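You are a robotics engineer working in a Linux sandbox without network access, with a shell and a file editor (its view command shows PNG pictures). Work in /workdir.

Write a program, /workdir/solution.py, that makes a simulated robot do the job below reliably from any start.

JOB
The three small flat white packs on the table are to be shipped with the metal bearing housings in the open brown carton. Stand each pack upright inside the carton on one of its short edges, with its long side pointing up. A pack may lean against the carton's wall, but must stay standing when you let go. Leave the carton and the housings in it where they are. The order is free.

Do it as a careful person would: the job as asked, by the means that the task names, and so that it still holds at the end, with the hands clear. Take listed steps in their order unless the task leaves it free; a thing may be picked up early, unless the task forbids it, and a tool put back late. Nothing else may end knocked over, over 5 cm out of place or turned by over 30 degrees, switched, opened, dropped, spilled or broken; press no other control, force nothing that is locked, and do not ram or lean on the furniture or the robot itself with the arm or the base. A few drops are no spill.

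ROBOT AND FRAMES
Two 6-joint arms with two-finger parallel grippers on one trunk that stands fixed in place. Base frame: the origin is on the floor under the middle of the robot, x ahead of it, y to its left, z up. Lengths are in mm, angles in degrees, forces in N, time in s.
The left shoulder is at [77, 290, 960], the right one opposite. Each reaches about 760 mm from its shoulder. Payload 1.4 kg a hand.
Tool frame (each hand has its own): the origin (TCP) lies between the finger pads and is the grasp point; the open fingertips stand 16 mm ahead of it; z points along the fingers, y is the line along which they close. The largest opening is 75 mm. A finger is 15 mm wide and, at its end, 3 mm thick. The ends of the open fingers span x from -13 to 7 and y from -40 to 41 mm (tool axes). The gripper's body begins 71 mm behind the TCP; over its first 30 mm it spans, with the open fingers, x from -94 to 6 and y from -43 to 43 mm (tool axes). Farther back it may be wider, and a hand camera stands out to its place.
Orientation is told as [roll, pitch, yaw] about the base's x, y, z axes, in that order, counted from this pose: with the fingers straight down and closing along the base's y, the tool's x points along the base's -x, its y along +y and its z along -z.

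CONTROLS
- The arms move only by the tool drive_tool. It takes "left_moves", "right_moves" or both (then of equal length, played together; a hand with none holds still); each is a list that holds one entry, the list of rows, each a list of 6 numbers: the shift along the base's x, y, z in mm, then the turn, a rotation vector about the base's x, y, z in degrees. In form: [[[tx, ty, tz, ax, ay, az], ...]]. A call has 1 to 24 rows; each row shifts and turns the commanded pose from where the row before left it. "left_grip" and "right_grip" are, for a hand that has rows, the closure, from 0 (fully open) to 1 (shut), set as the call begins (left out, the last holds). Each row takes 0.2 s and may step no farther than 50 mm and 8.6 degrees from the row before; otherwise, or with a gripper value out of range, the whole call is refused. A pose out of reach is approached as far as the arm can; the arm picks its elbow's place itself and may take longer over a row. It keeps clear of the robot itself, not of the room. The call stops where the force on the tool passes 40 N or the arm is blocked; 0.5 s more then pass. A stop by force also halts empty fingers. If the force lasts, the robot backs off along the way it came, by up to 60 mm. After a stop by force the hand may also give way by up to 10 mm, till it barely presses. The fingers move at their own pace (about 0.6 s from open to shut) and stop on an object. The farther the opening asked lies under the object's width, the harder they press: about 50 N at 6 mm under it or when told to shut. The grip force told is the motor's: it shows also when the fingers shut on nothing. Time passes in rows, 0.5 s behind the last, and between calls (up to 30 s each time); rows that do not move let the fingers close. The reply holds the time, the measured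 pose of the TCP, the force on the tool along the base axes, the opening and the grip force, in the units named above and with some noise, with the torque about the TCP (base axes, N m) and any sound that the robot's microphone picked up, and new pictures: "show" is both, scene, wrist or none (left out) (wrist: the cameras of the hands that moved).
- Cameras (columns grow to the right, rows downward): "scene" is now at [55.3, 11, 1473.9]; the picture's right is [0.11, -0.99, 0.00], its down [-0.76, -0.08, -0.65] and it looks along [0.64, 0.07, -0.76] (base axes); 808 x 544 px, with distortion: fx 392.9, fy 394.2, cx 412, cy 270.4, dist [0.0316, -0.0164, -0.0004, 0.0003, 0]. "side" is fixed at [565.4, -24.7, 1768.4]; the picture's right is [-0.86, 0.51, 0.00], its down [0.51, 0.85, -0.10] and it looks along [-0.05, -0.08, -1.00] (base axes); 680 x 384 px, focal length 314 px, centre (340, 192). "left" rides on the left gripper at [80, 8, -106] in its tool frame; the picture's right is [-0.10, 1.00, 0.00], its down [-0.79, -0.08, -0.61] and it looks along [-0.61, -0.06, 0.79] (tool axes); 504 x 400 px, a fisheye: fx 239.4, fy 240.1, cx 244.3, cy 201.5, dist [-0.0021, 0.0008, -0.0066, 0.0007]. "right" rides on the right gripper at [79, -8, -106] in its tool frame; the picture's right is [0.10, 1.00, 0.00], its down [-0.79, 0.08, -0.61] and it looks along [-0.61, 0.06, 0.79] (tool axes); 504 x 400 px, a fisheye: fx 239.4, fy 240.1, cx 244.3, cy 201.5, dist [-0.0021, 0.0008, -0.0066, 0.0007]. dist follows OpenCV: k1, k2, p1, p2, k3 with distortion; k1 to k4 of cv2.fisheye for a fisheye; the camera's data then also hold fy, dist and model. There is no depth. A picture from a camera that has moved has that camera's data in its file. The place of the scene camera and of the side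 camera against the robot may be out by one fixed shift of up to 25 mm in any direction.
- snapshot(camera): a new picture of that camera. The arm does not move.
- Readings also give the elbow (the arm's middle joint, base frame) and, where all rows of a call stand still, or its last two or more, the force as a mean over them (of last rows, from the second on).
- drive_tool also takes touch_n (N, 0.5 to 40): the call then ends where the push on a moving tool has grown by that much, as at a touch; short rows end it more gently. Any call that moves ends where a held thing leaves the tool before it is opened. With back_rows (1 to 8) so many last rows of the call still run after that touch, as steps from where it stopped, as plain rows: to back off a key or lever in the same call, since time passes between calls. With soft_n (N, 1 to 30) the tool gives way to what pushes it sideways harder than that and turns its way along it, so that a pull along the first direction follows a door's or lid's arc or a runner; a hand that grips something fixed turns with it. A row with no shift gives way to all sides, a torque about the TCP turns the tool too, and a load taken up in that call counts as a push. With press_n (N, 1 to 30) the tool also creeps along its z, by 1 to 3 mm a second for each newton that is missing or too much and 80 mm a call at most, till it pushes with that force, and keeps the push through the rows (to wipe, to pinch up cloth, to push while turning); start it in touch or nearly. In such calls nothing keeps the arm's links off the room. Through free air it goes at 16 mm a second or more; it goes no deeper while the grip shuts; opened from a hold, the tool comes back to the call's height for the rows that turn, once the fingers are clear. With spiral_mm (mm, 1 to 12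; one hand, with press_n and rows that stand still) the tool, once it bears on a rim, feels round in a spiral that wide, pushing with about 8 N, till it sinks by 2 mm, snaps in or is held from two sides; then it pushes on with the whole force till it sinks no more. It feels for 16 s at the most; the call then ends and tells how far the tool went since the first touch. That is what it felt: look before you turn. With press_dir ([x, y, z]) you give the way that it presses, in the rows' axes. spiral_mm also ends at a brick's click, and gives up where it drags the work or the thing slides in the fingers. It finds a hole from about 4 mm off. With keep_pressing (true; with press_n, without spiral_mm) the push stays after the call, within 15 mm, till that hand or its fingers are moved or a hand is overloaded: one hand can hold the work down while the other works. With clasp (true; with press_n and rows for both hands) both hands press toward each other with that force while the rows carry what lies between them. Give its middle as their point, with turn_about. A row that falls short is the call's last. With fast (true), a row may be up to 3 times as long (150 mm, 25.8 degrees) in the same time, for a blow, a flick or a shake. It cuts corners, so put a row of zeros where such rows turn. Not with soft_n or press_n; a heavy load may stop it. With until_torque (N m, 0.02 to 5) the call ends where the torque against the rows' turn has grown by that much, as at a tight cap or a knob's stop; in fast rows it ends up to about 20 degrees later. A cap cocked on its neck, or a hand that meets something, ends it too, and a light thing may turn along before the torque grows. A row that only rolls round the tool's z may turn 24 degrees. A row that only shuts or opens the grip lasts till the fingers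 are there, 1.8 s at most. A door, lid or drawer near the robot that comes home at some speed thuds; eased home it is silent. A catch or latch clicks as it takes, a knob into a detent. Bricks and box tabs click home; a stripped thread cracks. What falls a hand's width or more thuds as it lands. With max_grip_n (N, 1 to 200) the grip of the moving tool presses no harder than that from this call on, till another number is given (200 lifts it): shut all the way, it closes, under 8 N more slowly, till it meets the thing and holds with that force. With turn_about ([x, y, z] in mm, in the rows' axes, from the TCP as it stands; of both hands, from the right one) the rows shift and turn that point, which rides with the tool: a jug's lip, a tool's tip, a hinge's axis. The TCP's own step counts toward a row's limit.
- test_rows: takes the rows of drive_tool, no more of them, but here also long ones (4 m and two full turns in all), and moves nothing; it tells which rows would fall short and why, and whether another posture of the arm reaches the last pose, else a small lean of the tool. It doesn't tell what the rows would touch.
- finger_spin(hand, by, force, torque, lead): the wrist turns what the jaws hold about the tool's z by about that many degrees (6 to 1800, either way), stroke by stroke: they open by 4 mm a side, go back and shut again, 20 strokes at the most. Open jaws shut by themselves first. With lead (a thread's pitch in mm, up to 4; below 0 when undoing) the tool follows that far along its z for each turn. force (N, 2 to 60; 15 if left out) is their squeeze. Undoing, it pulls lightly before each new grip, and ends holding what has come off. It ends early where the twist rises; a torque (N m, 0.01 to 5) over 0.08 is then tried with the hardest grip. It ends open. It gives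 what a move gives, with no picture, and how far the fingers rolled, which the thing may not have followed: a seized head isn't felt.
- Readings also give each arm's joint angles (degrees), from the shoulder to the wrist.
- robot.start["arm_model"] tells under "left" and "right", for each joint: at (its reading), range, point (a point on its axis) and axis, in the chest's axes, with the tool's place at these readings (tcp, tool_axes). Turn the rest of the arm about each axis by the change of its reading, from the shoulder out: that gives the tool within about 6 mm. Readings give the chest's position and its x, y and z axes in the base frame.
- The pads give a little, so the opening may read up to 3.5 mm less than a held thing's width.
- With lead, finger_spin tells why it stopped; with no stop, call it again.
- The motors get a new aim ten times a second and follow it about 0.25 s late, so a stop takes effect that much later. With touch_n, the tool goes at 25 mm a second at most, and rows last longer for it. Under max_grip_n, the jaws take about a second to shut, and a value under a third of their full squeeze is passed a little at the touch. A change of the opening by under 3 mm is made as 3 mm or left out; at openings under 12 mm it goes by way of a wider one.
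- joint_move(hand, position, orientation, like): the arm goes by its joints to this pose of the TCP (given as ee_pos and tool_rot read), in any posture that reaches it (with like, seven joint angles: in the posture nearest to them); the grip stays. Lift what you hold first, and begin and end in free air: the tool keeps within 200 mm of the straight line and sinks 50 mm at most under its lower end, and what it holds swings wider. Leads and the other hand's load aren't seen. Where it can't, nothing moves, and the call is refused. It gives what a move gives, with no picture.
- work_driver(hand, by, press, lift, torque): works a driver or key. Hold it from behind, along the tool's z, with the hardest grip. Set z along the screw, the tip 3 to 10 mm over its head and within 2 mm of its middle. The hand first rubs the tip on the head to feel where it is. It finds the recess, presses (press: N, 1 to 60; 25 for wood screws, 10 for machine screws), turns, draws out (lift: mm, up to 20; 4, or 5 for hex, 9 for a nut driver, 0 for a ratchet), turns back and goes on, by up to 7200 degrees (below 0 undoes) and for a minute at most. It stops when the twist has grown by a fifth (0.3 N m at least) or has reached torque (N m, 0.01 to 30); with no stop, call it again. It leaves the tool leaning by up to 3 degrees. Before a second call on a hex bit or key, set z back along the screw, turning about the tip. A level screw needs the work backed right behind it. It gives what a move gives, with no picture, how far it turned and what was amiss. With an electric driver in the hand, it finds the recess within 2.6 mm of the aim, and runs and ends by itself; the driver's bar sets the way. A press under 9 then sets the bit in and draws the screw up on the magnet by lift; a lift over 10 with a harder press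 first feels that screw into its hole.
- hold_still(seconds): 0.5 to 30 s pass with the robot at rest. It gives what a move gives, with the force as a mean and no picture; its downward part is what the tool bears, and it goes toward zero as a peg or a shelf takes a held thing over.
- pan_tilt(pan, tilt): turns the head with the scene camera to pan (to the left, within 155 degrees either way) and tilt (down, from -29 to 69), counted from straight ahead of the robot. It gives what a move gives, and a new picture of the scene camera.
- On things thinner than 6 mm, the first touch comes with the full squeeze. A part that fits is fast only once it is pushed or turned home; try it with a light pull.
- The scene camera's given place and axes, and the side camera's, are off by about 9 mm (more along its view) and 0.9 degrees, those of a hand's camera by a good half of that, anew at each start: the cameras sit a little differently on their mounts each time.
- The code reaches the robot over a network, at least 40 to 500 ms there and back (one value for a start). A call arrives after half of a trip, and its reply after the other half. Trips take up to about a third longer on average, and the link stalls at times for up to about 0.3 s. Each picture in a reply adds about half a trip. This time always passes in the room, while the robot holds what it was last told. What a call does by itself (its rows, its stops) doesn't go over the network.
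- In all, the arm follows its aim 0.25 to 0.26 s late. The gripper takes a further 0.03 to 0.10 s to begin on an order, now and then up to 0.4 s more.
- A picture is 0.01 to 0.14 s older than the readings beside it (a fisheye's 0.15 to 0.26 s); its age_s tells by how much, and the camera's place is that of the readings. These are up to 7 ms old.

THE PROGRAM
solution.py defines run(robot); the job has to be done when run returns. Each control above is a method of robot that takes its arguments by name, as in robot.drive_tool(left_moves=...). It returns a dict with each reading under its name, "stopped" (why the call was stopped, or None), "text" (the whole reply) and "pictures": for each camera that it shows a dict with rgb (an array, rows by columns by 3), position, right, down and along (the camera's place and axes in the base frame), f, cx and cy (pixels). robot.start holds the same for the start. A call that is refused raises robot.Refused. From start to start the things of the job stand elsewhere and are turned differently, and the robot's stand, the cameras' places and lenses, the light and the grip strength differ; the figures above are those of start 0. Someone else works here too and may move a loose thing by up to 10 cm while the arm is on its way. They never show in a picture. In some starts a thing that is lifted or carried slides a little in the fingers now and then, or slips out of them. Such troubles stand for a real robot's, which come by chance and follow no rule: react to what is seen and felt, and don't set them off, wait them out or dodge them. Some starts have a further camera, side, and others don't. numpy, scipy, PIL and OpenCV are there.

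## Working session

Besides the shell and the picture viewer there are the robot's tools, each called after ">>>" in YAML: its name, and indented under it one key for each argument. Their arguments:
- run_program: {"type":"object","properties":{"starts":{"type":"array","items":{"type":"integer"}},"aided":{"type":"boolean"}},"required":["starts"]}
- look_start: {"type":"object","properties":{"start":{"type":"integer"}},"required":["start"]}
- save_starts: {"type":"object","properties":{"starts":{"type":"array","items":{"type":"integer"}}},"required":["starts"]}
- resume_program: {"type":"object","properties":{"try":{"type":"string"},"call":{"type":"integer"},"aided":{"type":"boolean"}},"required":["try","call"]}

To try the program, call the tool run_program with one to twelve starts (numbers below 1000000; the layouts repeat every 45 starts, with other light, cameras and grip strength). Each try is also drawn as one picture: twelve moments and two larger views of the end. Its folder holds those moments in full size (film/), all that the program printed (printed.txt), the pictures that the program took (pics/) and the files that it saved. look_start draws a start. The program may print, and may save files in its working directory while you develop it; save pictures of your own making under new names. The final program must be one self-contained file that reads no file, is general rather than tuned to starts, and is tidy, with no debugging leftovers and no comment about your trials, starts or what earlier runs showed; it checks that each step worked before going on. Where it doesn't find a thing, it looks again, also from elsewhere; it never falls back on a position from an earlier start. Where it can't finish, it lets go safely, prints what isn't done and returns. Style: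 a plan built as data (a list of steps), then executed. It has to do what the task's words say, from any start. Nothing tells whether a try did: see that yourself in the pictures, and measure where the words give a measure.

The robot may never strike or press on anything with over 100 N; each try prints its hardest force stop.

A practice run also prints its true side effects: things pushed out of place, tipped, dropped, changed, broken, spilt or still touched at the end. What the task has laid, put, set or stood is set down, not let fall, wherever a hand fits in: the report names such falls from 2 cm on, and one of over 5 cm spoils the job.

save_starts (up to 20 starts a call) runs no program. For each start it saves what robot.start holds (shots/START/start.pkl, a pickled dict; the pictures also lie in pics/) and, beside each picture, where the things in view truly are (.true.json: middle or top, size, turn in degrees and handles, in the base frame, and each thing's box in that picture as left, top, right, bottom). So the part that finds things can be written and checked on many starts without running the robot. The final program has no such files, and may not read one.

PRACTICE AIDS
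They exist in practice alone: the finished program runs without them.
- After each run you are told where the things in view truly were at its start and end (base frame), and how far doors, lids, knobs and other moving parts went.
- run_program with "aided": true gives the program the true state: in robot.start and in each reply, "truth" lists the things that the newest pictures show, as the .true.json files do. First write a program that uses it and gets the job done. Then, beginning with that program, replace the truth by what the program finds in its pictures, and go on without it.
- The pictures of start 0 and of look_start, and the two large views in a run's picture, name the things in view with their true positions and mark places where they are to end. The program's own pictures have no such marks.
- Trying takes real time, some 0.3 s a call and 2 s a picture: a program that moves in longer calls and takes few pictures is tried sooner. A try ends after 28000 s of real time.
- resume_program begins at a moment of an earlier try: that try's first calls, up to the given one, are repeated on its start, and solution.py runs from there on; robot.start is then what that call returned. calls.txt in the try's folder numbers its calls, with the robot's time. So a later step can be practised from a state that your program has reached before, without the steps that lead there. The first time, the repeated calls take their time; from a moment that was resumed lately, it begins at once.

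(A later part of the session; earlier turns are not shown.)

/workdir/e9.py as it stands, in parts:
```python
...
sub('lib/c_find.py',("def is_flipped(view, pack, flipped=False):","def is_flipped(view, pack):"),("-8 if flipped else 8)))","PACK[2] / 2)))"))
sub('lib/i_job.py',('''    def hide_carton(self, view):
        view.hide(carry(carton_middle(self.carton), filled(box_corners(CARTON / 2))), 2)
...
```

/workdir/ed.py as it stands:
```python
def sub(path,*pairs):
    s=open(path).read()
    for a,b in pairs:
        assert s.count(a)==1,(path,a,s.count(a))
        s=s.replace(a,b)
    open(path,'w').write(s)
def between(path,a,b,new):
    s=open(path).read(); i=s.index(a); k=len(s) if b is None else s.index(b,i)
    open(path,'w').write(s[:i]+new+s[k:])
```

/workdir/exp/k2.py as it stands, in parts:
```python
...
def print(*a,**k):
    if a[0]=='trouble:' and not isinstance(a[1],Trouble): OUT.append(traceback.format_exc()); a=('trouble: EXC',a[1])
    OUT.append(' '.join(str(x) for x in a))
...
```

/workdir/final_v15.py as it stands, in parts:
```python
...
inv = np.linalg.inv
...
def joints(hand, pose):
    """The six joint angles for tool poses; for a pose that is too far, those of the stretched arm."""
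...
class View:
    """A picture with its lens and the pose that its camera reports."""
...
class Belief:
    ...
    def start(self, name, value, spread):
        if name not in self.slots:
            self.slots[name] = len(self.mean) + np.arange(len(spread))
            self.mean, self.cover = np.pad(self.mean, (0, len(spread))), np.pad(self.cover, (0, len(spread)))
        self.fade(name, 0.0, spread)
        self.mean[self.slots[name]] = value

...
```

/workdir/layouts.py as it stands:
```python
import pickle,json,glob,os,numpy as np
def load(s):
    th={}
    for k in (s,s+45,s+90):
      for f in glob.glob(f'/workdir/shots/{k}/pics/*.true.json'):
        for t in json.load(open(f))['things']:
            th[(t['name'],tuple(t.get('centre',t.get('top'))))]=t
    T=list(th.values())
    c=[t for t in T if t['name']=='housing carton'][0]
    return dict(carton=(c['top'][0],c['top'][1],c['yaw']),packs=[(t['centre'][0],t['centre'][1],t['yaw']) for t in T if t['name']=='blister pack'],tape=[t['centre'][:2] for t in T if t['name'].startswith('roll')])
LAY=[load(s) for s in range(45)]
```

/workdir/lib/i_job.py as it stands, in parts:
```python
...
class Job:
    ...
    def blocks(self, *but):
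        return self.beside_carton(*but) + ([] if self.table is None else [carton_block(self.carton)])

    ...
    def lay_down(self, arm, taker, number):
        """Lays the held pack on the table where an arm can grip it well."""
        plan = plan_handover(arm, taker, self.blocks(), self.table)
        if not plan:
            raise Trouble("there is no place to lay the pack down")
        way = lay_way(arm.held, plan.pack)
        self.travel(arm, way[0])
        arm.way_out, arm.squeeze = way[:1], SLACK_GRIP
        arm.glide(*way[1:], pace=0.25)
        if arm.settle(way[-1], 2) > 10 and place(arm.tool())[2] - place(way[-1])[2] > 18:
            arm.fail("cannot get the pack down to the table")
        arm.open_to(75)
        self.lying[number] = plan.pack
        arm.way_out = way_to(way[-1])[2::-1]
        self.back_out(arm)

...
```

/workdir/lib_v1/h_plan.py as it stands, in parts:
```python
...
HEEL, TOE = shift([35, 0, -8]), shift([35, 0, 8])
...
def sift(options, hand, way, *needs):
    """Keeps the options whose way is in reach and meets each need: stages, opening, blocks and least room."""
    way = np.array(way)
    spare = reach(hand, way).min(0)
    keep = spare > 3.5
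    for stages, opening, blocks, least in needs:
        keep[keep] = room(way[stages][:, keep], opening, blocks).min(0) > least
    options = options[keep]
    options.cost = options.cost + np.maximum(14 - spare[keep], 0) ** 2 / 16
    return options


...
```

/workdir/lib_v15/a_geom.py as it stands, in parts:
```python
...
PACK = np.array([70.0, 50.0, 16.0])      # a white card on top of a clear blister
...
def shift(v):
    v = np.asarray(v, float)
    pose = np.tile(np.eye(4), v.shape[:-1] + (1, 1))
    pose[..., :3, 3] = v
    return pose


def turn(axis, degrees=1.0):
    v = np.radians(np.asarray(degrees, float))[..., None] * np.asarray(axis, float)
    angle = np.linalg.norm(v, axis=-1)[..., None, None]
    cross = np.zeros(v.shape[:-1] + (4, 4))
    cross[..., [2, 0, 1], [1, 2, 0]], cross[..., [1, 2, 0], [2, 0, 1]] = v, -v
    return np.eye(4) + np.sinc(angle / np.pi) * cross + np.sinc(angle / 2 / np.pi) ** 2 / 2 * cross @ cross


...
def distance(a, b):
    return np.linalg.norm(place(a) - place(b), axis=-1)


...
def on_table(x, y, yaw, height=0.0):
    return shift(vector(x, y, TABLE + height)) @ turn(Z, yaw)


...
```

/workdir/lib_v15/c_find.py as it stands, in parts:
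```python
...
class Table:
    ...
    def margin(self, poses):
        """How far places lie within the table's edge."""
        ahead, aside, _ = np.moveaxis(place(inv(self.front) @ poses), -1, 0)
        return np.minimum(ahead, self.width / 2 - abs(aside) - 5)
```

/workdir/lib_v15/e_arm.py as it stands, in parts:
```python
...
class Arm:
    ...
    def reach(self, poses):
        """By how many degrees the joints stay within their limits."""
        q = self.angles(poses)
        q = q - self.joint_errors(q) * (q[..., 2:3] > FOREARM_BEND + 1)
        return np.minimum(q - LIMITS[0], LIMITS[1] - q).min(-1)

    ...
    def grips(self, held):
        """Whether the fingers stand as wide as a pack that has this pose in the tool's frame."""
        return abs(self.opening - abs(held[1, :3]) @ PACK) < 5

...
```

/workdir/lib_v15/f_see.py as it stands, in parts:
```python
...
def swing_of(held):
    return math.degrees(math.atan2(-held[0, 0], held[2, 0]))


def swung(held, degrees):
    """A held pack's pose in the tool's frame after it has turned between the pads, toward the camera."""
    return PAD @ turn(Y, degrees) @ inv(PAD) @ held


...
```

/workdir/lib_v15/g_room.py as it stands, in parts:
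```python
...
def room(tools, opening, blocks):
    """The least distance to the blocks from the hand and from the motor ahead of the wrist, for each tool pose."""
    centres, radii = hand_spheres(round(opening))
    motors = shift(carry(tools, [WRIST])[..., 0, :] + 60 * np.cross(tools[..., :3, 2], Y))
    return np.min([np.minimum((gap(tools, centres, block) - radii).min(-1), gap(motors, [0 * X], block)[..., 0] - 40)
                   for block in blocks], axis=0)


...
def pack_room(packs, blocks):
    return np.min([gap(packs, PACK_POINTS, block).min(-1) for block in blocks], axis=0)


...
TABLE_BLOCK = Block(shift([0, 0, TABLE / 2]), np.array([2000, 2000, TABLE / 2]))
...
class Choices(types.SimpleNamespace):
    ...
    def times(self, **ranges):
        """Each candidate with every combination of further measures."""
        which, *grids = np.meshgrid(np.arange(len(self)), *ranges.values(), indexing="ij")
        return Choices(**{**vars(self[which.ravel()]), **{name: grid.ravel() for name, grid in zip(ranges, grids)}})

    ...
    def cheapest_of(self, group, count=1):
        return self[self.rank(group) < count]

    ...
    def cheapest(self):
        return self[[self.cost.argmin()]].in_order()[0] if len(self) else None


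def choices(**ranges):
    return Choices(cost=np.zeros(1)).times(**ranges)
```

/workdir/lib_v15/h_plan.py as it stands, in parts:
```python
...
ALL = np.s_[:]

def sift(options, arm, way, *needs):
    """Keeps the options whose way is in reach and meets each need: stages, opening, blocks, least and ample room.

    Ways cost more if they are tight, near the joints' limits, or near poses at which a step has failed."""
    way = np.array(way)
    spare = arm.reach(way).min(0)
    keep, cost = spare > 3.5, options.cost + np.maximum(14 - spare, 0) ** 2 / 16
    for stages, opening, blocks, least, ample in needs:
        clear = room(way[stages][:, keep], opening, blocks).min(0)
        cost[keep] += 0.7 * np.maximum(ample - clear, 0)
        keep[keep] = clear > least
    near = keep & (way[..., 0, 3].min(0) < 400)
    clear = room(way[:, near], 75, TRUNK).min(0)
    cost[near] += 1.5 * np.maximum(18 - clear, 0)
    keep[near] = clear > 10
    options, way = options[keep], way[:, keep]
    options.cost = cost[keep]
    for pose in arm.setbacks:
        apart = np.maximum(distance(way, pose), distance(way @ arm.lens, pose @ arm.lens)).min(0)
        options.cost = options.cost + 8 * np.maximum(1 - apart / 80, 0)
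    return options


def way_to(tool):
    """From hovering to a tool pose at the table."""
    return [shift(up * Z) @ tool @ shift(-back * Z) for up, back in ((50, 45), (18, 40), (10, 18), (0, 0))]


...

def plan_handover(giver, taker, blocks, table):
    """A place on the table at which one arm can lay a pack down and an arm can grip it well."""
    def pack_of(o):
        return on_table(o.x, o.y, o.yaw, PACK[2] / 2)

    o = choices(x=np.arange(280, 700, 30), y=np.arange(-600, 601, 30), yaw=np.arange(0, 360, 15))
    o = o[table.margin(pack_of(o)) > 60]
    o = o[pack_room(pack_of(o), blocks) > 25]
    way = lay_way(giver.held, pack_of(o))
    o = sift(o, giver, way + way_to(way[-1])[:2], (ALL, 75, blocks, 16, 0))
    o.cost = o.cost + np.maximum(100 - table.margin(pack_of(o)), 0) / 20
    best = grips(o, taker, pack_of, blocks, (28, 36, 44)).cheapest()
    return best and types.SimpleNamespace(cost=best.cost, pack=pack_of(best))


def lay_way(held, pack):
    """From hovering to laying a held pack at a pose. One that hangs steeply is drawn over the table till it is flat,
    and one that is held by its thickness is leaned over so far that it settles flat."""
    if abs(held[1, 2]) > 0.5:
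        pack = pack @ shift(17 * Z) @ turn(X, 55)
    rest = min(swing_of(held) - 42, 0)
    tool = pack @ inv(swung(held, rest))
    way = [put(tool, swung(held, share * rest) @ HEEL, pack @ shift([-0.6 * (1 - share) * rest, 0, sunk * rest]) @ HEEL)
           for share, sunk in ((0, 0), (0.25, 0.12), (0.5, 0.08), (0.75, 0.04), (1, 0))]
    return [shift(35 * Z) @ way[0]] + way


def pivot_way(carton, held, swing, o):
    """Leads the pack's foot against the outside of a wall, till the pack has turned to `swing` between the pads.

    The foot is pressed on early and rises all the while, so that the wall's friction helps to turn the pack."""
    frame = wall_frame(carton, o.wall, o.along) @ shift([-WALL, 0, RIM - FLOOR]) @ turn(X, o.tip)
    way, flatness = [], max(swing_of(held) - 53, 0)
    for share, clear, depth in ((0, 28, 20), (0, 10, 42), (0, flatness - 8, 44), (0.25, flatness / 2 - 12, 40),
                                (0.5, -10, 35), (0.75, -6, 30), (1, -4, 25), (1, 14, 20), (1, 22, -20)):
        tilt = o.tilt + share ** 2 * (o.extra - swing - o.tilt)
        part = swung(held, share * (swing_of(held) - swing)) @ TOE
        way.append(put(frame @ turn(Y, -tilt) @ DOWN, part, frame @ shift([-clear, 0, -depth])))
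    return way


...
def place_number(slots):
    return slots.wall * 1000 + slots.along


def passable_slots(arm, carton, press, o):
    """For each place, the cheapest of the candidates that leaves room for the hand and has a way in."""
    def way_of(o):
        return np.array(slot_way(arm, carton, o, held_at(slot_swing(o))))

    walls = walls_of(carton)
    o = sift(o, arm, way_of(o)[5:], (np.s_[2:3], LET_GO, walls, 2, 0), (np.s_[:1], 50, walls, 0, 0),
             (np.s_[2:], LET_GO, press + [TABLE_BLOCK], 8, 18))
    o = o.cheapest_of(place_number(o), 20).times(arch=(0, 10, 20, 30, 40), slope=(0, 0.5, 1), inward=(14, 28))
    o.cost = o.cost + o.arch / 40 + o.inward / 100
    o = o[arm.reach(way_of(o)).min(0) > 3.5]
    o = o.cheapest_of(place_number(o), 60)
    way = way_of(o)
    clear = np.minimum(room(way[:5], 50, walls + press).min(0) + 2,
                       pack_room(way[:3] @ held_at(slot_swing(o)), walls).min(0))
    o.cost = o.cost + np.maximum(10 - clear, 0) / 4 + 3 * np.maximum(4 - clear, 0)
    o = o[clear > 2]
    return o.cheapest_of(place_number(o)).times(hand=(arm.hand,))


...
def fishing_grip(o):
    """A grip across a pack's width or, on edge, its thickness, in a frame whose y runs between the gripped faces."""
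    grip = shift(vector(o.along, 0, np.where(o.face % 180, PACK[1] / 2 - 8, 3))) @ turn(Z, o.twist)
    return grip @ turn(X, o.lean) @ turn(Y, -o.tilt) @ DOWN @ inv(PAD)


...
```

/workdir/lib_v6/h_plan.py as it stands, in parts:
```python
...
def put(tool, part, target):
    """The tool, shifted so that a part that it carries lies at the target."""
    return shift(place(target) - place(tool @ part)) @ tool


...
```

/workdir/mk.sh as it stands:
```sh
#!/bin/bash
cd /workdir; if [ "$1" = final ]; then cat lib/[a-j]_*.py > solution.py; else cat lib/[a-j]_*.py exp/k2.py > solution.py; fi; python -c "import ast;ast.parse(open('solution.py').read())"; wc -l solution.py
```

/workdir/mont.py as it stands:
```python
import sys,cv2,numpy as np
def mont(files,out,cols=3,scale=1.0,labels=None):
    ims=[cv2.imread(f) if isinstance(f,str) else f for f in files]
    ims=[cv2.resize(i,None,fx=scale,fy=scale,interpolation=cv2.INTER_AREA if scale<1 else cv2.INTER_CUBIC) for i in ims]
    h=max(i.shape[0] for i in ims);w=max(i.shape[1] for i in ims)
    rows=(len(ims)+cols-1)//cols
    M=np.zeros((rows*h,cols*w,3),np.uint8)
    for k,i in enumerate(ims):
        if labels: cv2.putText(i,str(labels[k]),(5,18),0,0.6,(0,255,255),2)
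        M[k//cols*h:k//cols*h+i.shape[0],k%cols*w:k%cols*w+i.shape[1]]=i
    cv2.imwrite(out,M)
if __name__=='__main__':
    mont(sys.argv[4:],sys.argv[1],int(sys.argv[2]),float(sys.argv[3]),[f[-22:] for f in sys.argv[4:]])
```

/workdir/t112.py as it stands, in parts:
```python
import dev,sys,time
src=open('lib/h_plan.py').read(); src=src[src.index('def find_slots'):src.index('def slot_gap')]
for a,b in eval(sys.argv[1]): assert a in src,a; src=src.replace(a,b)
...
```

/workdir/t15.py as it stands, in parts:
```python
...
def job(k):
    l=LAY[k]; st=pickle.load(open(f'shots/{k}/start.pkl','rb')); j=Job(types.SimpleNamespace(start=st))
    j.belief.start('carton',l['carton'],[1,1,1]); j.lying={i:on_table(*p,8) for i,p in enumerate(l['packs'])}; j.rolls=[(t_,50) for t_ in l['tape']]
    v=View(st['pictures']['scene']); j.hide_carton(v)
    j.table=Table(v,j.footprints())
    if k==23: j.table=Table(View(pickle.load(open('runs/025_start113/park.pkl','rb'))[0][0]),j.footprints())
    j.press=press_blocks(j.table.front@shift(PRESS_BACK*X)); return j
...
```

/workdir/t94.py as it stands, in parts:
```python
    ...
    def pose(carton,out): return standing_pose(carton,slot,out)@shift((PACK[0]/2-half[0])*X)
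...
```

```bash
cd /workdir && ls shots | head -50 | tr '\n' ' '; python - <<'E'
import pickle,numpy as np
np.set_printoptions(precision=1,suppress=True,linewidth=200)
s=pickle.load(open('shots/0/start.pkl','rb'))
m=s['arm_model']['left']
print(m if not isinstance(m,dict) else {k:(v if k!='joints' else '') for k,v in m.items()})
for j in m.get('joints',[]): print(j)
E
cat > t121.py <<'E'
import pickle,glob,numpy as np
np.set_printoptions(precision=1,suppress=True,linewidth=200)
exec(open('final_v15.py').read())
R=[]
for f in sorted(glob.glob('runs/*/log.pkl'))[-150:]:
    try: L=pickle.load(open(f,'rb'))
    except Exception as x: continue
    for e in L:
        if 'tool' in e and 'position' in e['pic']:
            v=View(e['pic']); lens=e['mount']
            rd=v.pose@inv(lens)
            R.append((f,e['hand'],e['step'],joints(e['hand'],rd),joints(e['hand'],e['tool'])))
R.sort(key=lambda r:-r[3][3])
print(len(R))
for r in R[:40]: print(*r)
E
timeout 550 python t121.py
```

```text
0 1 10 11 12 13 14 15 16 17 18 19 2 20 21 22 23 24 25 26 27 28 29 3 30 31 32 33 34 35 36 37 38 39 4 40 41 42 43 44 45 46 47 48 49 5 6 7 8 9 {'at': [30.62, 15.13, 0.0, 80.78, 83.76, 89.52, 30.43], 'range': [[-148.0, 173.0], [-88.0, 118.0], [0.0, 0.0], [2.0, 175.0], [-88.0, 88.0], [2.0, 178.0], [-118.0, 118.0]], 'point': [[60.0, 300.0, -40.9], [77.2, 289.8, 0.0], [77.2, 289.8, 0.0], [136.5, 254.7, 254.8], [351.6, 127.4, 289.3], [385.9, 107.1, 215.5], [352.0, 126.9, 180.0]], 'axis': [[0.0, 0.0, -1.0], [0.5093, 0.8606, 0.0], [0.0, 0.0, 0.0], [0.5093, 0.8606, 0.0], [0.5093, 0.8606, 0.0], [0.8606, -0.5093, 0.0058], [-0.0007, 0.0102, 0.9999]], 'slides': [False, False, False, False, False, False, False], 'tcp': [308.1, 125.7, 49.0], 'tool_axes': [[-1.0, 0.0033, -0.0007], [0.0033, 0.9999, -0.0102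], [0.0007, -0.0102, -0.9999]]}
7464
runs/036_start47/log.pkl right lower [ 28.7  60.1  22.8  90.6  90.7 -42. ] [ 28.9  56.   30.   86.1  91.7 -42.6]
runs/058_start1049/log.pkl right lower [ 31.6  63.8  13.8  90.1  98.8 -14.7] [ 30.5  53.5  33.4  80.9  97.5 -14.9]
runs/058_start1043/log.pkl right lower [ 42.   60.1  23.3  90.1  90.8 -31.5] [ 40.1  53.1  35.4  87.9  89.8 -30.5]
runs/055_start262/log.pkl left lower [28.8 56.7 23.9 89.7 95.6 41.8] [31.8 58.2 22.2 89.1 96.9 39.2]
runs/058_start1043/log.pkl right lower [ 42.4  59.5  24.6  89.6  90.3 -31.5] [ 40.5  53.   35.6  88.   89.2 -30.5]
runs/043_start202/log.pkl left lower [36.4 45.3 49.3 87.5 90.5 37.6] [36.  42.5 55.1 80.8 92.1 38.5]
runs/057_start1040/log.pkl left lower [  42.7   57.3   27.1   87.4   97.9 -105.7] [  42.3   51.2   40.9   80.3   96.4 -107.8]
runs/036_start47/log.pkl right lower [ 29.1  61.3  20.8  87.1  96.  -41.8] [ 28.9  57.   28.4  82.6  96.8 -42.5]
runs/052_start230/log.pkl right lower [33.6 56.1 26.4 87.1 94.4  4.6] [34.7 54.1 30.2 85.8 95.9  6.8]
runs/058_start1043/log.pkl right lower [ 41.1  52.7  37.   86.8  90.7 -32.9] [ 39.1  48.5  43.2  87.9  89.6 -32.3]
runs/035_start82/log.pkl left lower [28.9 57.8 25.7 86.5 96.  42.4] [31.1 52.9 32.5 84.2 98.4 40.3]
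runs/052_start257/log.pkl right lower [32.8 55.3 29.7 86.3 98.3 45.7] [35.  52.9 33.7 83.  98.2 46.9]
runs/052_start254/log.pkl left lower [27.  51.3 36.3 86.  89.7 94.7] [28.7 54.8 30.8 89.1 89.8 96.9]
runs/057_start1037/log.pkl right lower [ 34.1  49.6  42.2  85.8  92.8 -35.9] [ 34.3  50.3  40.   85.5  93.9 -37.7]
runs/059_start1054/log.pkl left lower [ 42.9  46.1  48.5  85.7  86.2 -89.7] [ 43.5  44.3  51.8  85.   90.1 -92. ]
runs/053_start242/log.pkl left lower [ 56.3  42.9  52.7  85.7  93.  -20.6] [ 56.2  43.5  54.1  83.1  90.3 -17.6]
runs/053_start246/log.pkl left lower [18.2 62.7 17.4 85.6 83.8 35.8] [17.7 55.2 30.6 81.2 82.3 31.8]
runs/058_start1043/log.pkl left lower [ 45.1  56.3  28.4  85.5  96.9 -65.2] [ 45.9  49.6  42.4  77.9  95.3 -64.6]
runs/055_start262/log.pkl left grip [  -1.1   56.4   56.9   85.4   41.5 -110.5] [   4.    55.    59.9   81.1   44.1 -110.9]
runs/035_start70/log.pkl right lower [ 36.7  57.9  27.2  85.3  89.9 -66. ] [ 36.6  52.   38.1  80.2  88.8 -66.2]
runs/057_start1072/log.pkl left lower [29.5 56.3 28.8 85.1 97.1 41.8] [32.  52.  35.4 81.6 98.4 39.9]
runs/052_start228/log.pkl left lower [32.8 54.  30.9 85.  94.3 19. ] [32.9 53.7 31.6 85.7 95.7 16.9]
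runs/053_start237/log.pkl left lower [ 36.7  49.8  38.3  84.8  84.3 -26.7] [ 38.1  51.2  37.6  85.7  85.9 -24.7]
runs/059_start1057/log.pkl left lower [36.8 43.6 52.8 84.8 89.7 38.4] [36.3 44.1 52.  81.9 91.8 38.8]
runs/043_start202/log.pkl left lower [27.7 37.4 63.4 84.7 88.  28.7] [27.1 35.1 67.7 78.7 89.6 29.7]
runs/052_start247/log.pkl left lower [34.8 50.3 43.  84.5 78.3 37.4] [36.2 47.3 46.7 80.  80.  38.9]
runs/037_start157/log.pkl left lower [35.4 34.1 65.  84.5 97.  37.5] [36.3 34.3 64.7 81.1 99.  39.3]
runs/056_start266/log.pkl left lower [ 36.6  52.3  35.3  84.5  92.  -75.9] [ 35.7  50.5  40.1  83.4  90.2 -72.9]
runs/057_start1040/log.pkl left lower [29.2 41.1 56.2 84.4 90.  60.6] [28.7 42.6 55.4 83.3 89.3 57.6]
runs/052_start226/log.pkl left lower [35.9 57.2 23.8 84.3 96.  59.4] [35.  53.3 33.7 83.5 99.8 58.1]
runs/057_start1040/log.pkl right lower [36.6 54.5 30.6 84.1 95.6  6.5] [36.2 53.1 33.7 82.8 96.5  7.1]
runs/059_start1054/log.pkl left lower [34.2 44.9 50.5 83.9 85.1 81.7] [35.7 45.  50.2 85.5 89.4 80.8]
runs/052_start257/log.pkl left lower [28.2 52.  35.7 83.5 86.6 17.1] [27.2 53.2 34.8 85.1 88.5 15.4]
runs/053_start244/log.pkl left lower [35.1 44.9 51.6 83.3 84.4 81.7] [36.6 44.2 53.3 83.4 89.4 80.7]
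runs/043_start191/log.pkl right lower [28.2 60.6 21.5 83.2 82.7 10.8] [29.5 59.2 23.8 82.9 84.2 10. ]
runs/037_start100/log.pkl right lower [25.6 63.2 13.8 83.1 80.5 -2.3] [26.5 58.5 25.1 78.7 83.  -3.8]
runs/036_start46/log.pkl right lower [29.9 56.5 32.9 82.9 83.6  7. ] [30.5 51.7 38.5 79.2 84.1  6.9]
runs/052_start247/log.pkl left lower [29.7 39.9 61.9 82.7 87.8 31.6] [31.4 37.6 64.1 79.3 89.3 33.6]
runs/058_start1047/log.pkl left lower [ 37.   47.   43.6  82.6  83.2 -25.8] [ 36.6  45.6  47.6  80.4  85.4 -24.8]
runs/059_start1060/log.pkl left lower [33.9 54.9 32.8 82.6 85.3 47.9] [34.4 52.2 36.4 82.2 87.3 46.5]
```

```bash
cd /workdir && cat t15.py; cat ed.py; cat lib/f_see.py | sed -n 1,60p; grep -n "def held_at" -B12 -A32 lib/*.py | cut -d- -f2- | cut -c1-150
```

```text
from dev import *
from layouts import LAY
import time
def job(k):
    l=LAY[k]; st=pickle.load(open(f'shots/{k}/start.pkl','rb')); j=Job(types.SimpleNamespace(start=st))
    j.belief.start('carton',l['carton'],[1,1,1]); j.lying={i:on_table(*p,8) for i,p in enumerate(l['packs'])}; j.rolls=[(t_,50) for t_ in l['tape']]
    v=View(st['pictures']['scene']); j.hide_carton(v)
    j.table=Table(v,j.footprints())
    if k==23: j.table=Table(View(pickle.load(open('runs/025_start113/park.pkl','rb'))[0][0]),j.footprints())
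    j.press=press_blocks(j.table.front@shift(PRESS_BACK*X)); return j
def go(j,arm,a,b,held):
    arm.held=held; arm.opening=75 if held is None else 50; arm.read=a
    try: w=plan_travel(arm,b,j.blocks()+[TABLE_BLOCK],j.table); return '.'*(len(w)-1)
    except Trouble: return '!!!'
    finally: arm.held=None
if __name__=='__main__':
  for k in map(int,sys.argv[1:]):
    j=job(k); t=time.time()
    try: P=plan_packing(j)
    except Trouble as e: print(k,e); continue
    s=f'{k} {time.time()-t:.0f}s '; t=time.time()
    for st in P:
      try:
        n=st.action.__name__; a=st.arguments
        if n=='drag':
            d=plan_drag(a[0],j.pressers(a[0]),j.lying[a[1]],j.blocks(a[1]),j.table); s+=f' D{d.arm.hand[0]}{np.linalg.norm(d.path[-1]):.0f}'+'s'*int(d.press.spot>0)+'~'*int(d.grip.swerve!=0); j.lying[a[1]]=shift(d.path[-1])@j.lying[a[1]]
        if n=='grip':
            g=plan_grip(a[0],j.lying[a[1]],j.blocks(a[1])); w=grip_way(j.lying[a[1]],g); s+=' '+go(j,a[0],HOME[a[0].hand],w[0],None)+f'G{a[0].hand[0]}{g.tilt}'; b=90-g.tilt; del j.lying[a[1]]; at=shift(30*Z)@w[-1]
        if n=='lay_down':
            a[0].held=held_at(b); h=plan_handover(a[0],a[1],j.blocks(),j.table); a[0].held=None; s+=f' H{place(h.pack)[:2]}'; j.lying[a[2]]=h.pack
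        if n=='pivot':
            pv=plan_pivot(a[0],j.carton,held_at(b),a[1]-4,j.beside_carton(),j.table); w=pivot_way(j.carton,held_at(b),a[1]-4,pv); s+=' '+go(j,a[0],at,w[0],held_at(b))+f'P{round(pv.cost)}'; at=w[-1]; b=a[1]-2
        if n=='lower': s+=' '+go(j,a[0],at,slot_way(a[0],j.carton,a[1],held_at(b))[0],held_at(b))+f'L{a[1].cost:.0f}'+(f'r{a[1].rest}' if a[1].rest>3 else '')+(f'd{a[1].drop}' if a[1].drop else '')+(f't{a[1].tip}' if abs(a[1].tip)>12 else '')+' |'
      except AttributeError as e: s+=f' NO-{n}'; break
    print(s,f'{time.time()-t:.0f}s',flush=True)
def sub(path,*pairs):
    s=open(path).read()
    for a,b in pairs:
        assert s.count(a)==1,(path,a,s.count(a))
        s=s.replace(a,b)
    open(path,'w').write(s)
def between(path,a,b,new):
    s=open(path).read(); i=s.index(a); k=len(s) if b is None else s.index(b,i)
    open(path,'w').write(s[:i]+new+s[k:])

# ----------------------------------------------------------------------------- measuring with a hand's camera


def carton_pose(belief, state=None):
    return on_table(*belief.of("carton", state))


def pack_pose(belief, state=None):
    return on_table(*belief.of("pack", state), PACK[2] / 2)


def measure(arm, view, name, body_of, layers, edges, starts, least):
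    """Fits a body's edges from each start, and takes the best fit into the belief if it is good enough."""
    def seen(state):
        return inv(arm.camera(state)) @ body_of(state)

    names = arm.errors + [name]
    doubt = arm.belief.doubt(seen, names)[1] + np.diag(np.square([0.5] * 3 + [0.1] * 3))
    fit = max((fit_edges(view, layers, edges, inv(view.pose) @ start, doubt, reaches) for start, reaches in starts),
              key=lambda fit: fit.share)
    taken = fit.share >= least and arm.belief.observe(lambda state: fit.miss(seen(state)), names, 100)
    view.pose = arm.camera()
    return fit.share if taken else 0.0


def search(score_of, *grids):
    """The best values on a grid, refined about the best few of its points, and their score."""
    def mesh(ranges):
        return np.array(np.meshgrid(*ranges)).reshape(len(grids), -1)

    values, steps = mesh(grids), mesh([(grid[1] - grid[0]) * np.arange(-1, 2) for grid in grids])
    for share in (0.5, 0.3, 0.2):
        values = (values[:, np.argsort(-score_of(*values))[:6], None] + share * steps[:, None]).reshape(len(grids), -1)
    scores = score_of(*values)
    return values[:, scores.argmax()], scores.max()


def see_carton(arm, view, radius=0.0, least=0.6):
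    """Measures the carton's outline, after a search of the given radius for it; the `least` share of it has to fit."""
    if arm.held is not None:
        view.hide(carry(arm.tool() @ arm.held, box_corners(PACK / 2)))
    carton = carton_pose(arm.belief)
    starts = [(carton_middle(carton), (6, 4, 3))]
    if radius:
        yaws = heading(carton) + np.linspace(-1, 1, 9) * radius / 4
        carton = search_carton(view, place(carton), radius, yaws, np.linspace(-0.5, 0.5, 7) * radius)[1]
        starts = [(carton_middle(carton), reaches) for reaches in ((14, 10, 6, 4, 3), (7, 7, 5, 4, 3))]
    return measure(arm, view, "carton", lambda state: carton_middle(carton_pose(arm.belief, state)),
                   view.carton_layers, carton_outline(view, carton, 5.0), starts, least)


def see_fingertips(arm):
    """Learns where the camera sits against the fingertips, from a picture with them shut and one with them open."""
    arm.open_to(15)
    behind = arm.look()
    arm.open_to(75)
    view = arm.look()
    found = [find_fingertip(view, behind, arm.tool(), arm.opening, side) for side in (1, -1)]
    if any(tip is None for tip in found):
101-    arm.flipped = arm.flipped if followed else flipped
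102-    yaw = heading(pack) + (heading(card) - heading(pack) + 90) % 180 - 90
103-    if distance(card, pack) > 5 or abs(yaw - heading(pack)) > 6:
104-        belief.start("pack", [*place(card)[:2], yaw], [20, 20, 10])
105-    return fit(0.45 if followed else 0.55) > 0
106-
107-
108-PAD = shift(10 * Z)                      # where the pads pinch the pack, in the tool's frame
109-PINCH = np.array([-23.0, 0.0, 3.0])      # and in the pack's own frame, in which x runs on to its foot
110-HEEL, TOE = shift([35, 0, -8]), shift([35, 0, 8])
111-
112-
lib/f_see.py:113:def held_at(swing, slide=(0, 0, 0)):
114-    """A held pack's pose in the tool's frame, with its foot swung that far off the tool's z, away from the camera."""
115-    return PAD @ turn(Y, -90 - swing) @ shift(slide - PINCH)
116-
117-
118-def swing_of(held):
119-    return math.degrees(math.atan2(-held[0, 0], held[2, 0]))
120-
121-
122-def swung(held, degrees):
123-    """A held pack's pose in the tool's frame after it has turned between the pads, toward the camera."""
124-    return PAD @ turn(Y, degrees) @ inv(PAD) @ held
125-
126-
127-def brass_match(view, packs):
128-    """How well, from -1 to 1, the picture's yellow matches the two brass parts in a pack's blister."""
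129-    x, y = np.mgrid[-31:32:2, -12:13:4].reshape(2, -1)
130-    want = np.clip(1.15 - np.hypot((abs(x) - 13.5) / 10, y / 7.8), 0, 0.3)
131-    seen = sample(view.yellow, view.project(carry(packs, vector(x, y, -2))))
132-    seen = np.tanh((seen - np.percentile(seen, 25, axis=-1, keepdims=True)) / 0.35)
133-    return unit(seen - seen.mean(-1, keepdims=True)) @ unit(want - want.mean())
134-
135-
136-def blister_match(view, packs):
137-    """How clearly, from 0 to 1, the long edges of a pack's blister show, be they lighter or darker on either side."""
138-    rim = np.array([(34, 24, 0), (-34, 24, 0), (-34, -24, 0), (34, -24, 0)])
139-    lines = np.concatenate([np.linspace(rim, np.roll(rim, 1, 0), 12, axis=1)[:, 1:-1] + z * Z for z in (-8, 7)])
140-    at = view.project(carry(packs, lines.reshape(-1, 3))).reshape(-1, 16, 5, 2)
141-    across = unit(at[:, :, -1:] - at[:, :, :1])[..., ::-1] * [1.7, -1.7]
142-    light = np.log(cv2.GaussianBlur(view.rgb[..., 2], (0, 0), 1.0) + 12)
143-    fall = np.tanh(8 * (sample(light, at - across) - sample(light, at + across)))
144-    return abs((fall * sample(view.clear, at, cv2.INTER_NEAREST)).mean(-1)) @ np.tile((3, 3, 2, 2), 4) / 40
145-
```

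```bash
cd /workdir && cat runs/066_start354/printed.txt | head -150 | uniq -c | cut -c1-120
```

```text
      1 look for a pack that was lost over the carton
      1 survey the table
      1 orient the left arm
      1 orient the right arm
      1 survey the table
      1 look for hidden packs
      1 confirm that the next place is free
      1 grip the pack with the left hand
      1 turn the pack upright
      1 stand the pack in the carton
      1 trouble: the left hand did not get where it should
      1 look for a pack that was lost over the carton
      1 survey the table
      1 look for hidden packs
      1 confirm that the next place is free
      1 turn the pack upright
      1 stand the pack in the carton
      1 trouble: the left hand did not get where it should
      1 look for a pack that was lost over the carton
      1 survey the table
      1 look for hidden packs
      1 confirm that the next place is free
      1 turn the pack upright
      1 stand the pack in the carton
      1 trouble: the left hand did not get where it should
      1 look for a pack that was lost over the carton
      1 survey the table
      1 look for hidden packs
      1 confirm that the next place is free
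      1 turn the pack upright
      1 stand the pack in the carton
      1 trouble: the left hand did not get where it should
      1 look for a pack that was lost over the carton
      1 survey the table
      1 look for hidden packs
      1 confirm that the next place is free
      1 turn the pack upright
      1 stand the pack in the carton
      1 trouble: the left hand did not get where it should
      1 look for a pack that was lost over the carton
      1 survey the table
      1 look for hidden packs
      1 confirm that the next place is free
      1 turn the pack upright
      1 stand the pack in the carton
      1 trouble: the left hand did not get where it should
      1 look for a pack that was lost over the carton
      1 survey the table
      1 look for hidden packs
      1 confirm that the next place is free
      1 turn the pack upright
      1 stand the pack in the carton
      1 trouble: the left hand did not get where it should
      1 look for a pack that was lost over the carton
      1 survey the table
      1 look for hidden packs
      1 confirm that the next place is free
      1 turn the pack upright
      1 stand the pack in the carton
      1 trouble: the pack slipped out of the fingers
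      1 look for a pack that was lost over the carton
      1 survey the table
      1 look for hidden packs
      1 pick up the fallen pack
      1 confirm that the next place is free
      1 lay the pack down for the left hand
      1 trouble: there is no place to lay the pack down
      1 look for a pack that was lost over the carton
      1 survey the table
      1 look for hidden packs
      1 confirm that the next place is free
      1 lay the pack down for the left hand
      1 trouble: there is no place to lay the pack down
      1 look for a pack that was lost over the carton
      1 survey the table
      1 look for hidden packs
      1 confirm that the next place is free
      1 lay the pack down for the left hand
      1 trouble: there is no place to lay the pack down
      1 look for a pack that was lost over the carton
      1 survey the table
      1 look for hidden packs
      1 confirm that the next place is free
      1 lay the pack down for the left hand
      1 trouble: there is no place to lay the pack down
      1 look for a pack that was lost over the carton
      1 survey the table
      1 look for hidden packs
      1 confirm that the next place is free
      1 lay the pack down for the left hand
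      1 trouble: there is no place to lay the pack down
      1 look for a pack that was lost over the carton
      1 survey the table
      1 look for hidden packs
      1 confirm that the next place is free
      1 lay the pack down for the left hand
      1 trouble: there is no place to lay the pack down
      1 look for a pack that was lost over the carton
      1 survey the table
      1 look for hidden packs
      1 confirm that the next place is free
      1 lay the pack down for the left hand
      1 trouble: there is no place to lay the pack down
      1 look for a pack that was lost over the carton
      1 survey the table
      1 look for hidden packs
      1 confirm that the next place is free
      1 lay the pack down for the left hand
      1 trouble: there is no place to lay the pack down
      1 look for a pack that was lost over the carton
      1 survey the table
      1 look for hidden packs
      1 confirm that the next place is free
      1 lay the pack down for the left hand
      1 trouble: there is no place to lay the pack down
      1 look for a pack that was lost over the carton
      1 survey the table
      1 look for hidden packs
      1 confirm that the next place is free
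      1 lay the pack down for the left hand
      1 trouble: there is no place to lay the pack down
      1 look for a pack that was lost over the carton
      1 survey the table
      1 look for hidden packs
      1 confirm that the next place is free
      1 lay the pack down for the left hand
      1 trouble: there is no place to lay the pack down
      1 look for a pack that was lost over the carton
      1 survey the table
      1 look for hidden packs
      1 confirm that the next place is free
      1 lay the pack down for the left hand
      1 trouble: there is no place to lay the pack down
      1 back out
      1 lay the pack down
      1 trouble: there is no place to lay the pack down
      1 back out
      1 lay the pack down
      1 trouble: there is no place to lay the pack down
      1 back out
      1 lay the pack down
      1 trouble: there is no place to lay the pack down
      1 not done: 3 of the 3 packs not seen standing upright in the carton
```

```bash
cd /workdir && cat dev.py; ./mk.sh; cat > t122.py <<'E'
from t15 import *
j=job(int(sys.argv[1])); arm=j.arms['left']
for face in (0,90):
  for along in (-23,0,11):
    s=f'face {face} along {along}: '
    for tilt in (-16,0,16,32,48,64,80,96,112,128):
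        if tilt>48 and not (face==0 and along<-20): continue
        o=types.SimpleNamespace(face=face,along=along,tilt=tilt,twist=0,lean=0)
        arm.held=inv(fishing_grip(o))@turn(X,face)
        h=plan_handover(arm,arm,j.blocks(),j.table)
        w=np.array(lay_way(arm.held,on_table(450,300,0,8)))
        s+=f' {tilt}/{swing_of(arm.held):.0f}:{h and round(h.cost,1)}({room(w,75,[TABLE_BLOCK]).min():.0f})'
    print(s,flush=True)
E
time python t122.py 39
```

```text
import glob,pickle,sys
for f in sorted(glob.glob('/workdir/lib/[a-j]_*.py')): exec(open(f).read())
from mont import mont
np.set_printoptions(precision=1,suppress=True,linewidth=200)
def read_pose(r,h):
    P=shift(r[h+'_ee_pos']); P[:3,:3]=Rotation.from_euler('xyz',r[h+'_tool_rot'],degrees=True).as_matrix(); return P@DOWN
def canvas(view,g=0.7,k=2):
    im=(255*(view.rgb[...,::-1]/255.)**g).astype(np.uint8)
    im[view.clear==0]//=2
    return cv2.resize(im,None,fx=k,fy=k,interpolation=cv2.INTER_CUBIC)
def dots(im,uv,col=(0,255,0),k=2,r=1):
    for u in uv.reshape(-1,2):
        if abs(u).max()<5000: cv2.circle(im,tuple(int(round(((x+.5)*k-.5)*8)) for x in u),r*8,col,-1,cv2.LINE_AA,3)
2467 solution.py
face 0 along -23:  -16/106:None(3) 0/90:11.9(5) 16/74:11.4(3) 32/58:0.0(2) 48/42:0.0(2) 64/26:0.0(2) 80/10:0.0(2) 96/-6:0.0(2) 112/-22:0.0(2) 128/-38:1.2(2)
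face 0 along 0:  -16/106:0.6(3) 0/90:None(5) 16/74:11.4(3) 32/58:0.0(2) 48/42:0.0(2)
face 0 along 11:  -16/106:0.6(3) 0/90:None(5) 16/74:11.4(3) 32/58:0.0(2) 48/42:0.0(2)
face 90 along -23:  -16/106:None(9) 0/90:12.0(11) 16/74:1.2(9) 32/58:0.0(8) 48/42:0.0(8)
face 90 along 0:  -16/106:7.6(9) 0/90:12.0(11) 16/74:3.5(9) 32/58:0.0(8) 48/42:0.0(8)
face 90 along 11:  -16/106:7.4(9) 0/90:12.0(11) 16/74:3.8(9) 32/58:0.0(8) 48/42:0.0(8)
real	0m5.180s
user	0m5.287s
sys	0m0.227s
```

```bash
cd /workdir && cat > t123.py <<'E'
from t15 import *
def count(giver,blocks,table,edge,apart,least,step=30):
    def pack_of(o): return on_table(o.x, o.y, o.yaw, PACK[2] / 2)
    o = choices(x=np.arange(280, 700, step), y=np.arange(-600, 601, step), yaw=np.arange(0, 360, 15))
    o = o[table.margin(pack_of(o)) > edge]
    o = o[pack_room(pack_of(o), blocks) > apart]
    way = lay_way(giver.held, pack_of(o))
    o = sift(o, giver, way + way_to(way[-1])[:2], (ALL, 75, blocks, least, 0))
    return len(o), len(grips(o, giver, pack_of, blocks, (28, 36, 44)))
for k in map(int,sys.argv[1:]):
  j=job(k); j.lying={i:p for i,p in j.lying.items()}
  for h,arm in j.arms.items():
    s=f'{k} {h[0]} '
    for face,along,tilt in ((0,-23,-16),(0,0,0),(0,0,16),(90,-23,-16),(90,0,0)):
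        o=types.SimpleNamespace(face=face,along=along,tilt=tilt,twist=0,lean=0)
        arm.held=inv(fishing_grip(o))@turn(X,face)
        a=count(arm,j.blocks(),j.table,60,25,16); s+=f' {a}'
        if not a[1]: s+=f'->{count(arm,j.blocks(),j.table,40,10,6)}'
    arm.held=None
    print(s,flush=True)
E
time python t123.py $(seq 0 44) > t123.txt; grep -e '->' t123.txt; wc -l t123.txt
```

```text
9 r  (4, 12) (2, 6) (0, 0)->(27, 80) (36, 32) (32, 32)
11 r  (0, 0)->(21, 57) (0, 0)->(24, 46) (0, 0)->(17, 41) (23, 0)->(80, 26) (16, 0)->(89, 21)
12 l  (0, 0)->(18, 31) (2, 1) (24, 34) (18, 5) (19, 9)
12 r  (19, 36) (15, 20) (16, 31) (2, 0)->(43, 52) (1, 0)->(43, 44)
15 l  (10, 21) (2, 0)->(109, 196) (10, 23) (11, 3) (15, 11)
23 l  (0, 0)->(9, 27) (0, 0)->(0, 0) (0, 0)->(19, 57) (166, 19) (187, 50)
27 r  (0, 0)->(21, 45) (0, 0)->(35, 49) (0, 0)->(16, 30) (4, 0)->(39, 9) (6, 0)->(48, 13)
28 r  (4, 9) (0, 0)->(15, 23) (12, 26) (93, 9) (88, 10)
29 r  (1, 3) (0, 0)->(47, 59) (5, 12) (15, 0)->(37, 9) (11, 0)->(57, 3)
32 l  (0, 0)->(45, 84) (7, 13) (10, 16) (14, 14) (16, 14)
32 r  (1, 2) (1, 2) (1, 2) (5, 0)->(28, 10) (1, 0)->(33, 14)
33 r  (0, 0)->(26, 53) (1, 1) (0, 0)->(18, 39) (27, 2) (21, 2)
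36 r  (1, 3) (0, 0)->(64, 179) (0, 0)->(81, 232) (11, 10) (9, 6)
39 l  (0, 0)->(31, 50) (1, 0)->(50, 50) (2, 2) (16, 0)->(90, 26) (23, 1)
39 r  (1, 3) (0, 0)->(80, 244) (4, 12) (25, 5) (35, 7)
42 r  (0, 0)->(1, 3) (0, 0)->(0, 0) (0, 0)->(4, 6) (0, 0)->(16, 2) (0, 0)->(22, 2)
44 l  (1, 1) (14, 9) (21, 21) (61, 0)->(137, 25) (69, 6)
90 t123.txt
real	3m9.335s
user	3m12.651s
sys	0m4.930s
```

```bash
cd /workdir && python t15.py $(seq 0 2 44) > t15_old_a.txt & cd /workdir && python t15.py $(seq 1 2 44) > t15_old_b.txt; wait; sort -n t15_old_?.txt | cut -c1-150
```

```text
Still running in the background as job /tmp/bash_jobs.1000/cbb8f4f24b01 (pid 17866).
```

```bash
cd /workdir && python - <<'E'
from ed import *
p='lib/h_plan.py'
sub(p,("""    options, way = options[keep], way[:, keep]
    options.cost = cost[keep]
    for pose in arm.setbacks:
        apart = np.maximum(distance(way, pose), distance(way @ arm.lens, pose @ arm.lens)).min(0)
        options.cost = options.cost + 8 * np.maximum(1 - apart / 80, 0)
    return options
""","""    options = options[keep]
    options.cost = cost[keep] + setback_cost(arm, way[:, keep])
    return options
"""),
("""def sift(options, arm, way, *needs):""",'''def setback_cost(arm, way):
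    """What it costs to pass near poses at which a step has failed."""
    apart = [np.maximum(distance(way, pose), distance(way @ arm.lens, pose @ arm.lens)) for pose in arm.setbacks]
    return sum(8 * np.maximum(1 - stages.min(0) / 80, 0) for stages in apart)


def sift(options, arm, way, *needs):'''),
("""    o.cost = o.cost + o.arch / 40 + o.inward / 100
    o = o[arm.reach(way_of(o)).min(0) > 3.5]
    o = o.cheapest_of(place_number(o), 60)
""","""    way = way_of(o)
    spare = arm.reach(way[:5]).min(0)
    o.cost = o.cost + o.arch / 40 + o.inward / 100 + np.maximum(12 - spare, 0) / 6 + setback_cost(arm, way[:3])
    o = o[spare > 3.5]
    o = o.cheapest_of(place_number(o), 60)
"""))
between(p,"def plan_handover(","def pivot_way(",'''def plan_handover(giver, taker, blocks, table):
    """A way for one arm to lay a pack on the table; if it can be, at a place where an arm can grip it well."""
    def pack_of(o):
        return on_table(o.x, o.y, o.yaw, PACK[2] / 2)

    o = choices(x=np.arange(280, 700, 30), y=np.arange(-600, 601, 30), yaw=np.arange(0, 360, 15))
    o = o[table.margin(pack_of(o)) > 40]
    margin, clear = table.margin(pack_of(o)), pack_room(pack_of(o), blocks)
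    o.cost = np.maximum(100 - margin, 0) / 20 + np.maximum(60 - margin, 0) + np.maximum(25 - clear, 0)
    steep = swing_of(giver.held) > 65 and not by_thickness(giver.held)
    o = o[clear > 10].times(slant=(0, 14, 28) if steep else (0,))
    o.cost = o.cost + o.slant / 7
    way = lay_way(giver.held, pack_of(o), o.slant)
    o = sift(o, giver, way + way_to(way[-1])[:2], (ALL, 75, blocks, 7, 18))
    best = grips(o, taker, pack_of, blocks, (28, 36, 44)).cheapest() or o.cheapest()
    return best and types.SimpleNamespace(pack=pack_of(best), way=lay_way(giver.held, pack_of(best), best.slant))


def by_thickness(held):
    return abs(held[1, 2]) > 0.5


def lay_way(held, pack, slant):
    """From hovering to laying a held pack at a pose, with its foot raised by `slant`.

    One that hangs steeply is drawn over the table till it is flat, and one that is held by its thickness is leaned
    over so far that it settles flat."""
    head = shift(-PACK / 2 * (X + Z))
    pack = pack @ head @ turn(Y, -slant) @ inv(head)
    if by_thickness(held):
        pack = pack @ shift(17 * Z) @ turn(X, 55)
    rest = min(swing_of(held) - 42, 0)
    tool = pack @ inv(swung(held, rest))
    way = [put(tool, swung(held, share * rest) @ HEEL, pack @ shift([-0.6 * (1 - share) * rest, 0, sunk * rest]) @ HEEL)
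           for share, sunk in ((0, 0), (0.25, 0.12), (0.5, 0.08), (0.75, 0.04), (1, 0))]
    return [shift(35 * Z) @ way[0]] + way


''')
sub('lib/i_job.py',("        way = lay_way(arm.held, plan.pack)\n","        way = plan.way\n"))
E
grep -n "plan_handover\|lay_way" lib/*.py exp/k2.py
```

```text
lib/h_plan.py:109:def plan_handover(giver, taker, blocks, table):
lib/h_plan.py:121:    way = lay_way(giver.held, pack_of(o), o.slant)
lib/h_plan.py:124:    return best and types.SimpleNamespace(pack=pack_of(best), way=lay_way(giver.held, pack_of(best), best.slant))
lib/h_plan.py:131:def lay_way(held, pack, slant):
lib/i_job.py:428:        plan = plan_handover(arm, taker, self.blocks(), self.table)
exp/k2.py:79:for nm in ('plan_pivot','plan_handover','plan_drag'): wrap(nm,lambda r,*a,nm=nm:STEP[0]!='plan' and print('  ',nm,short(r)))
```

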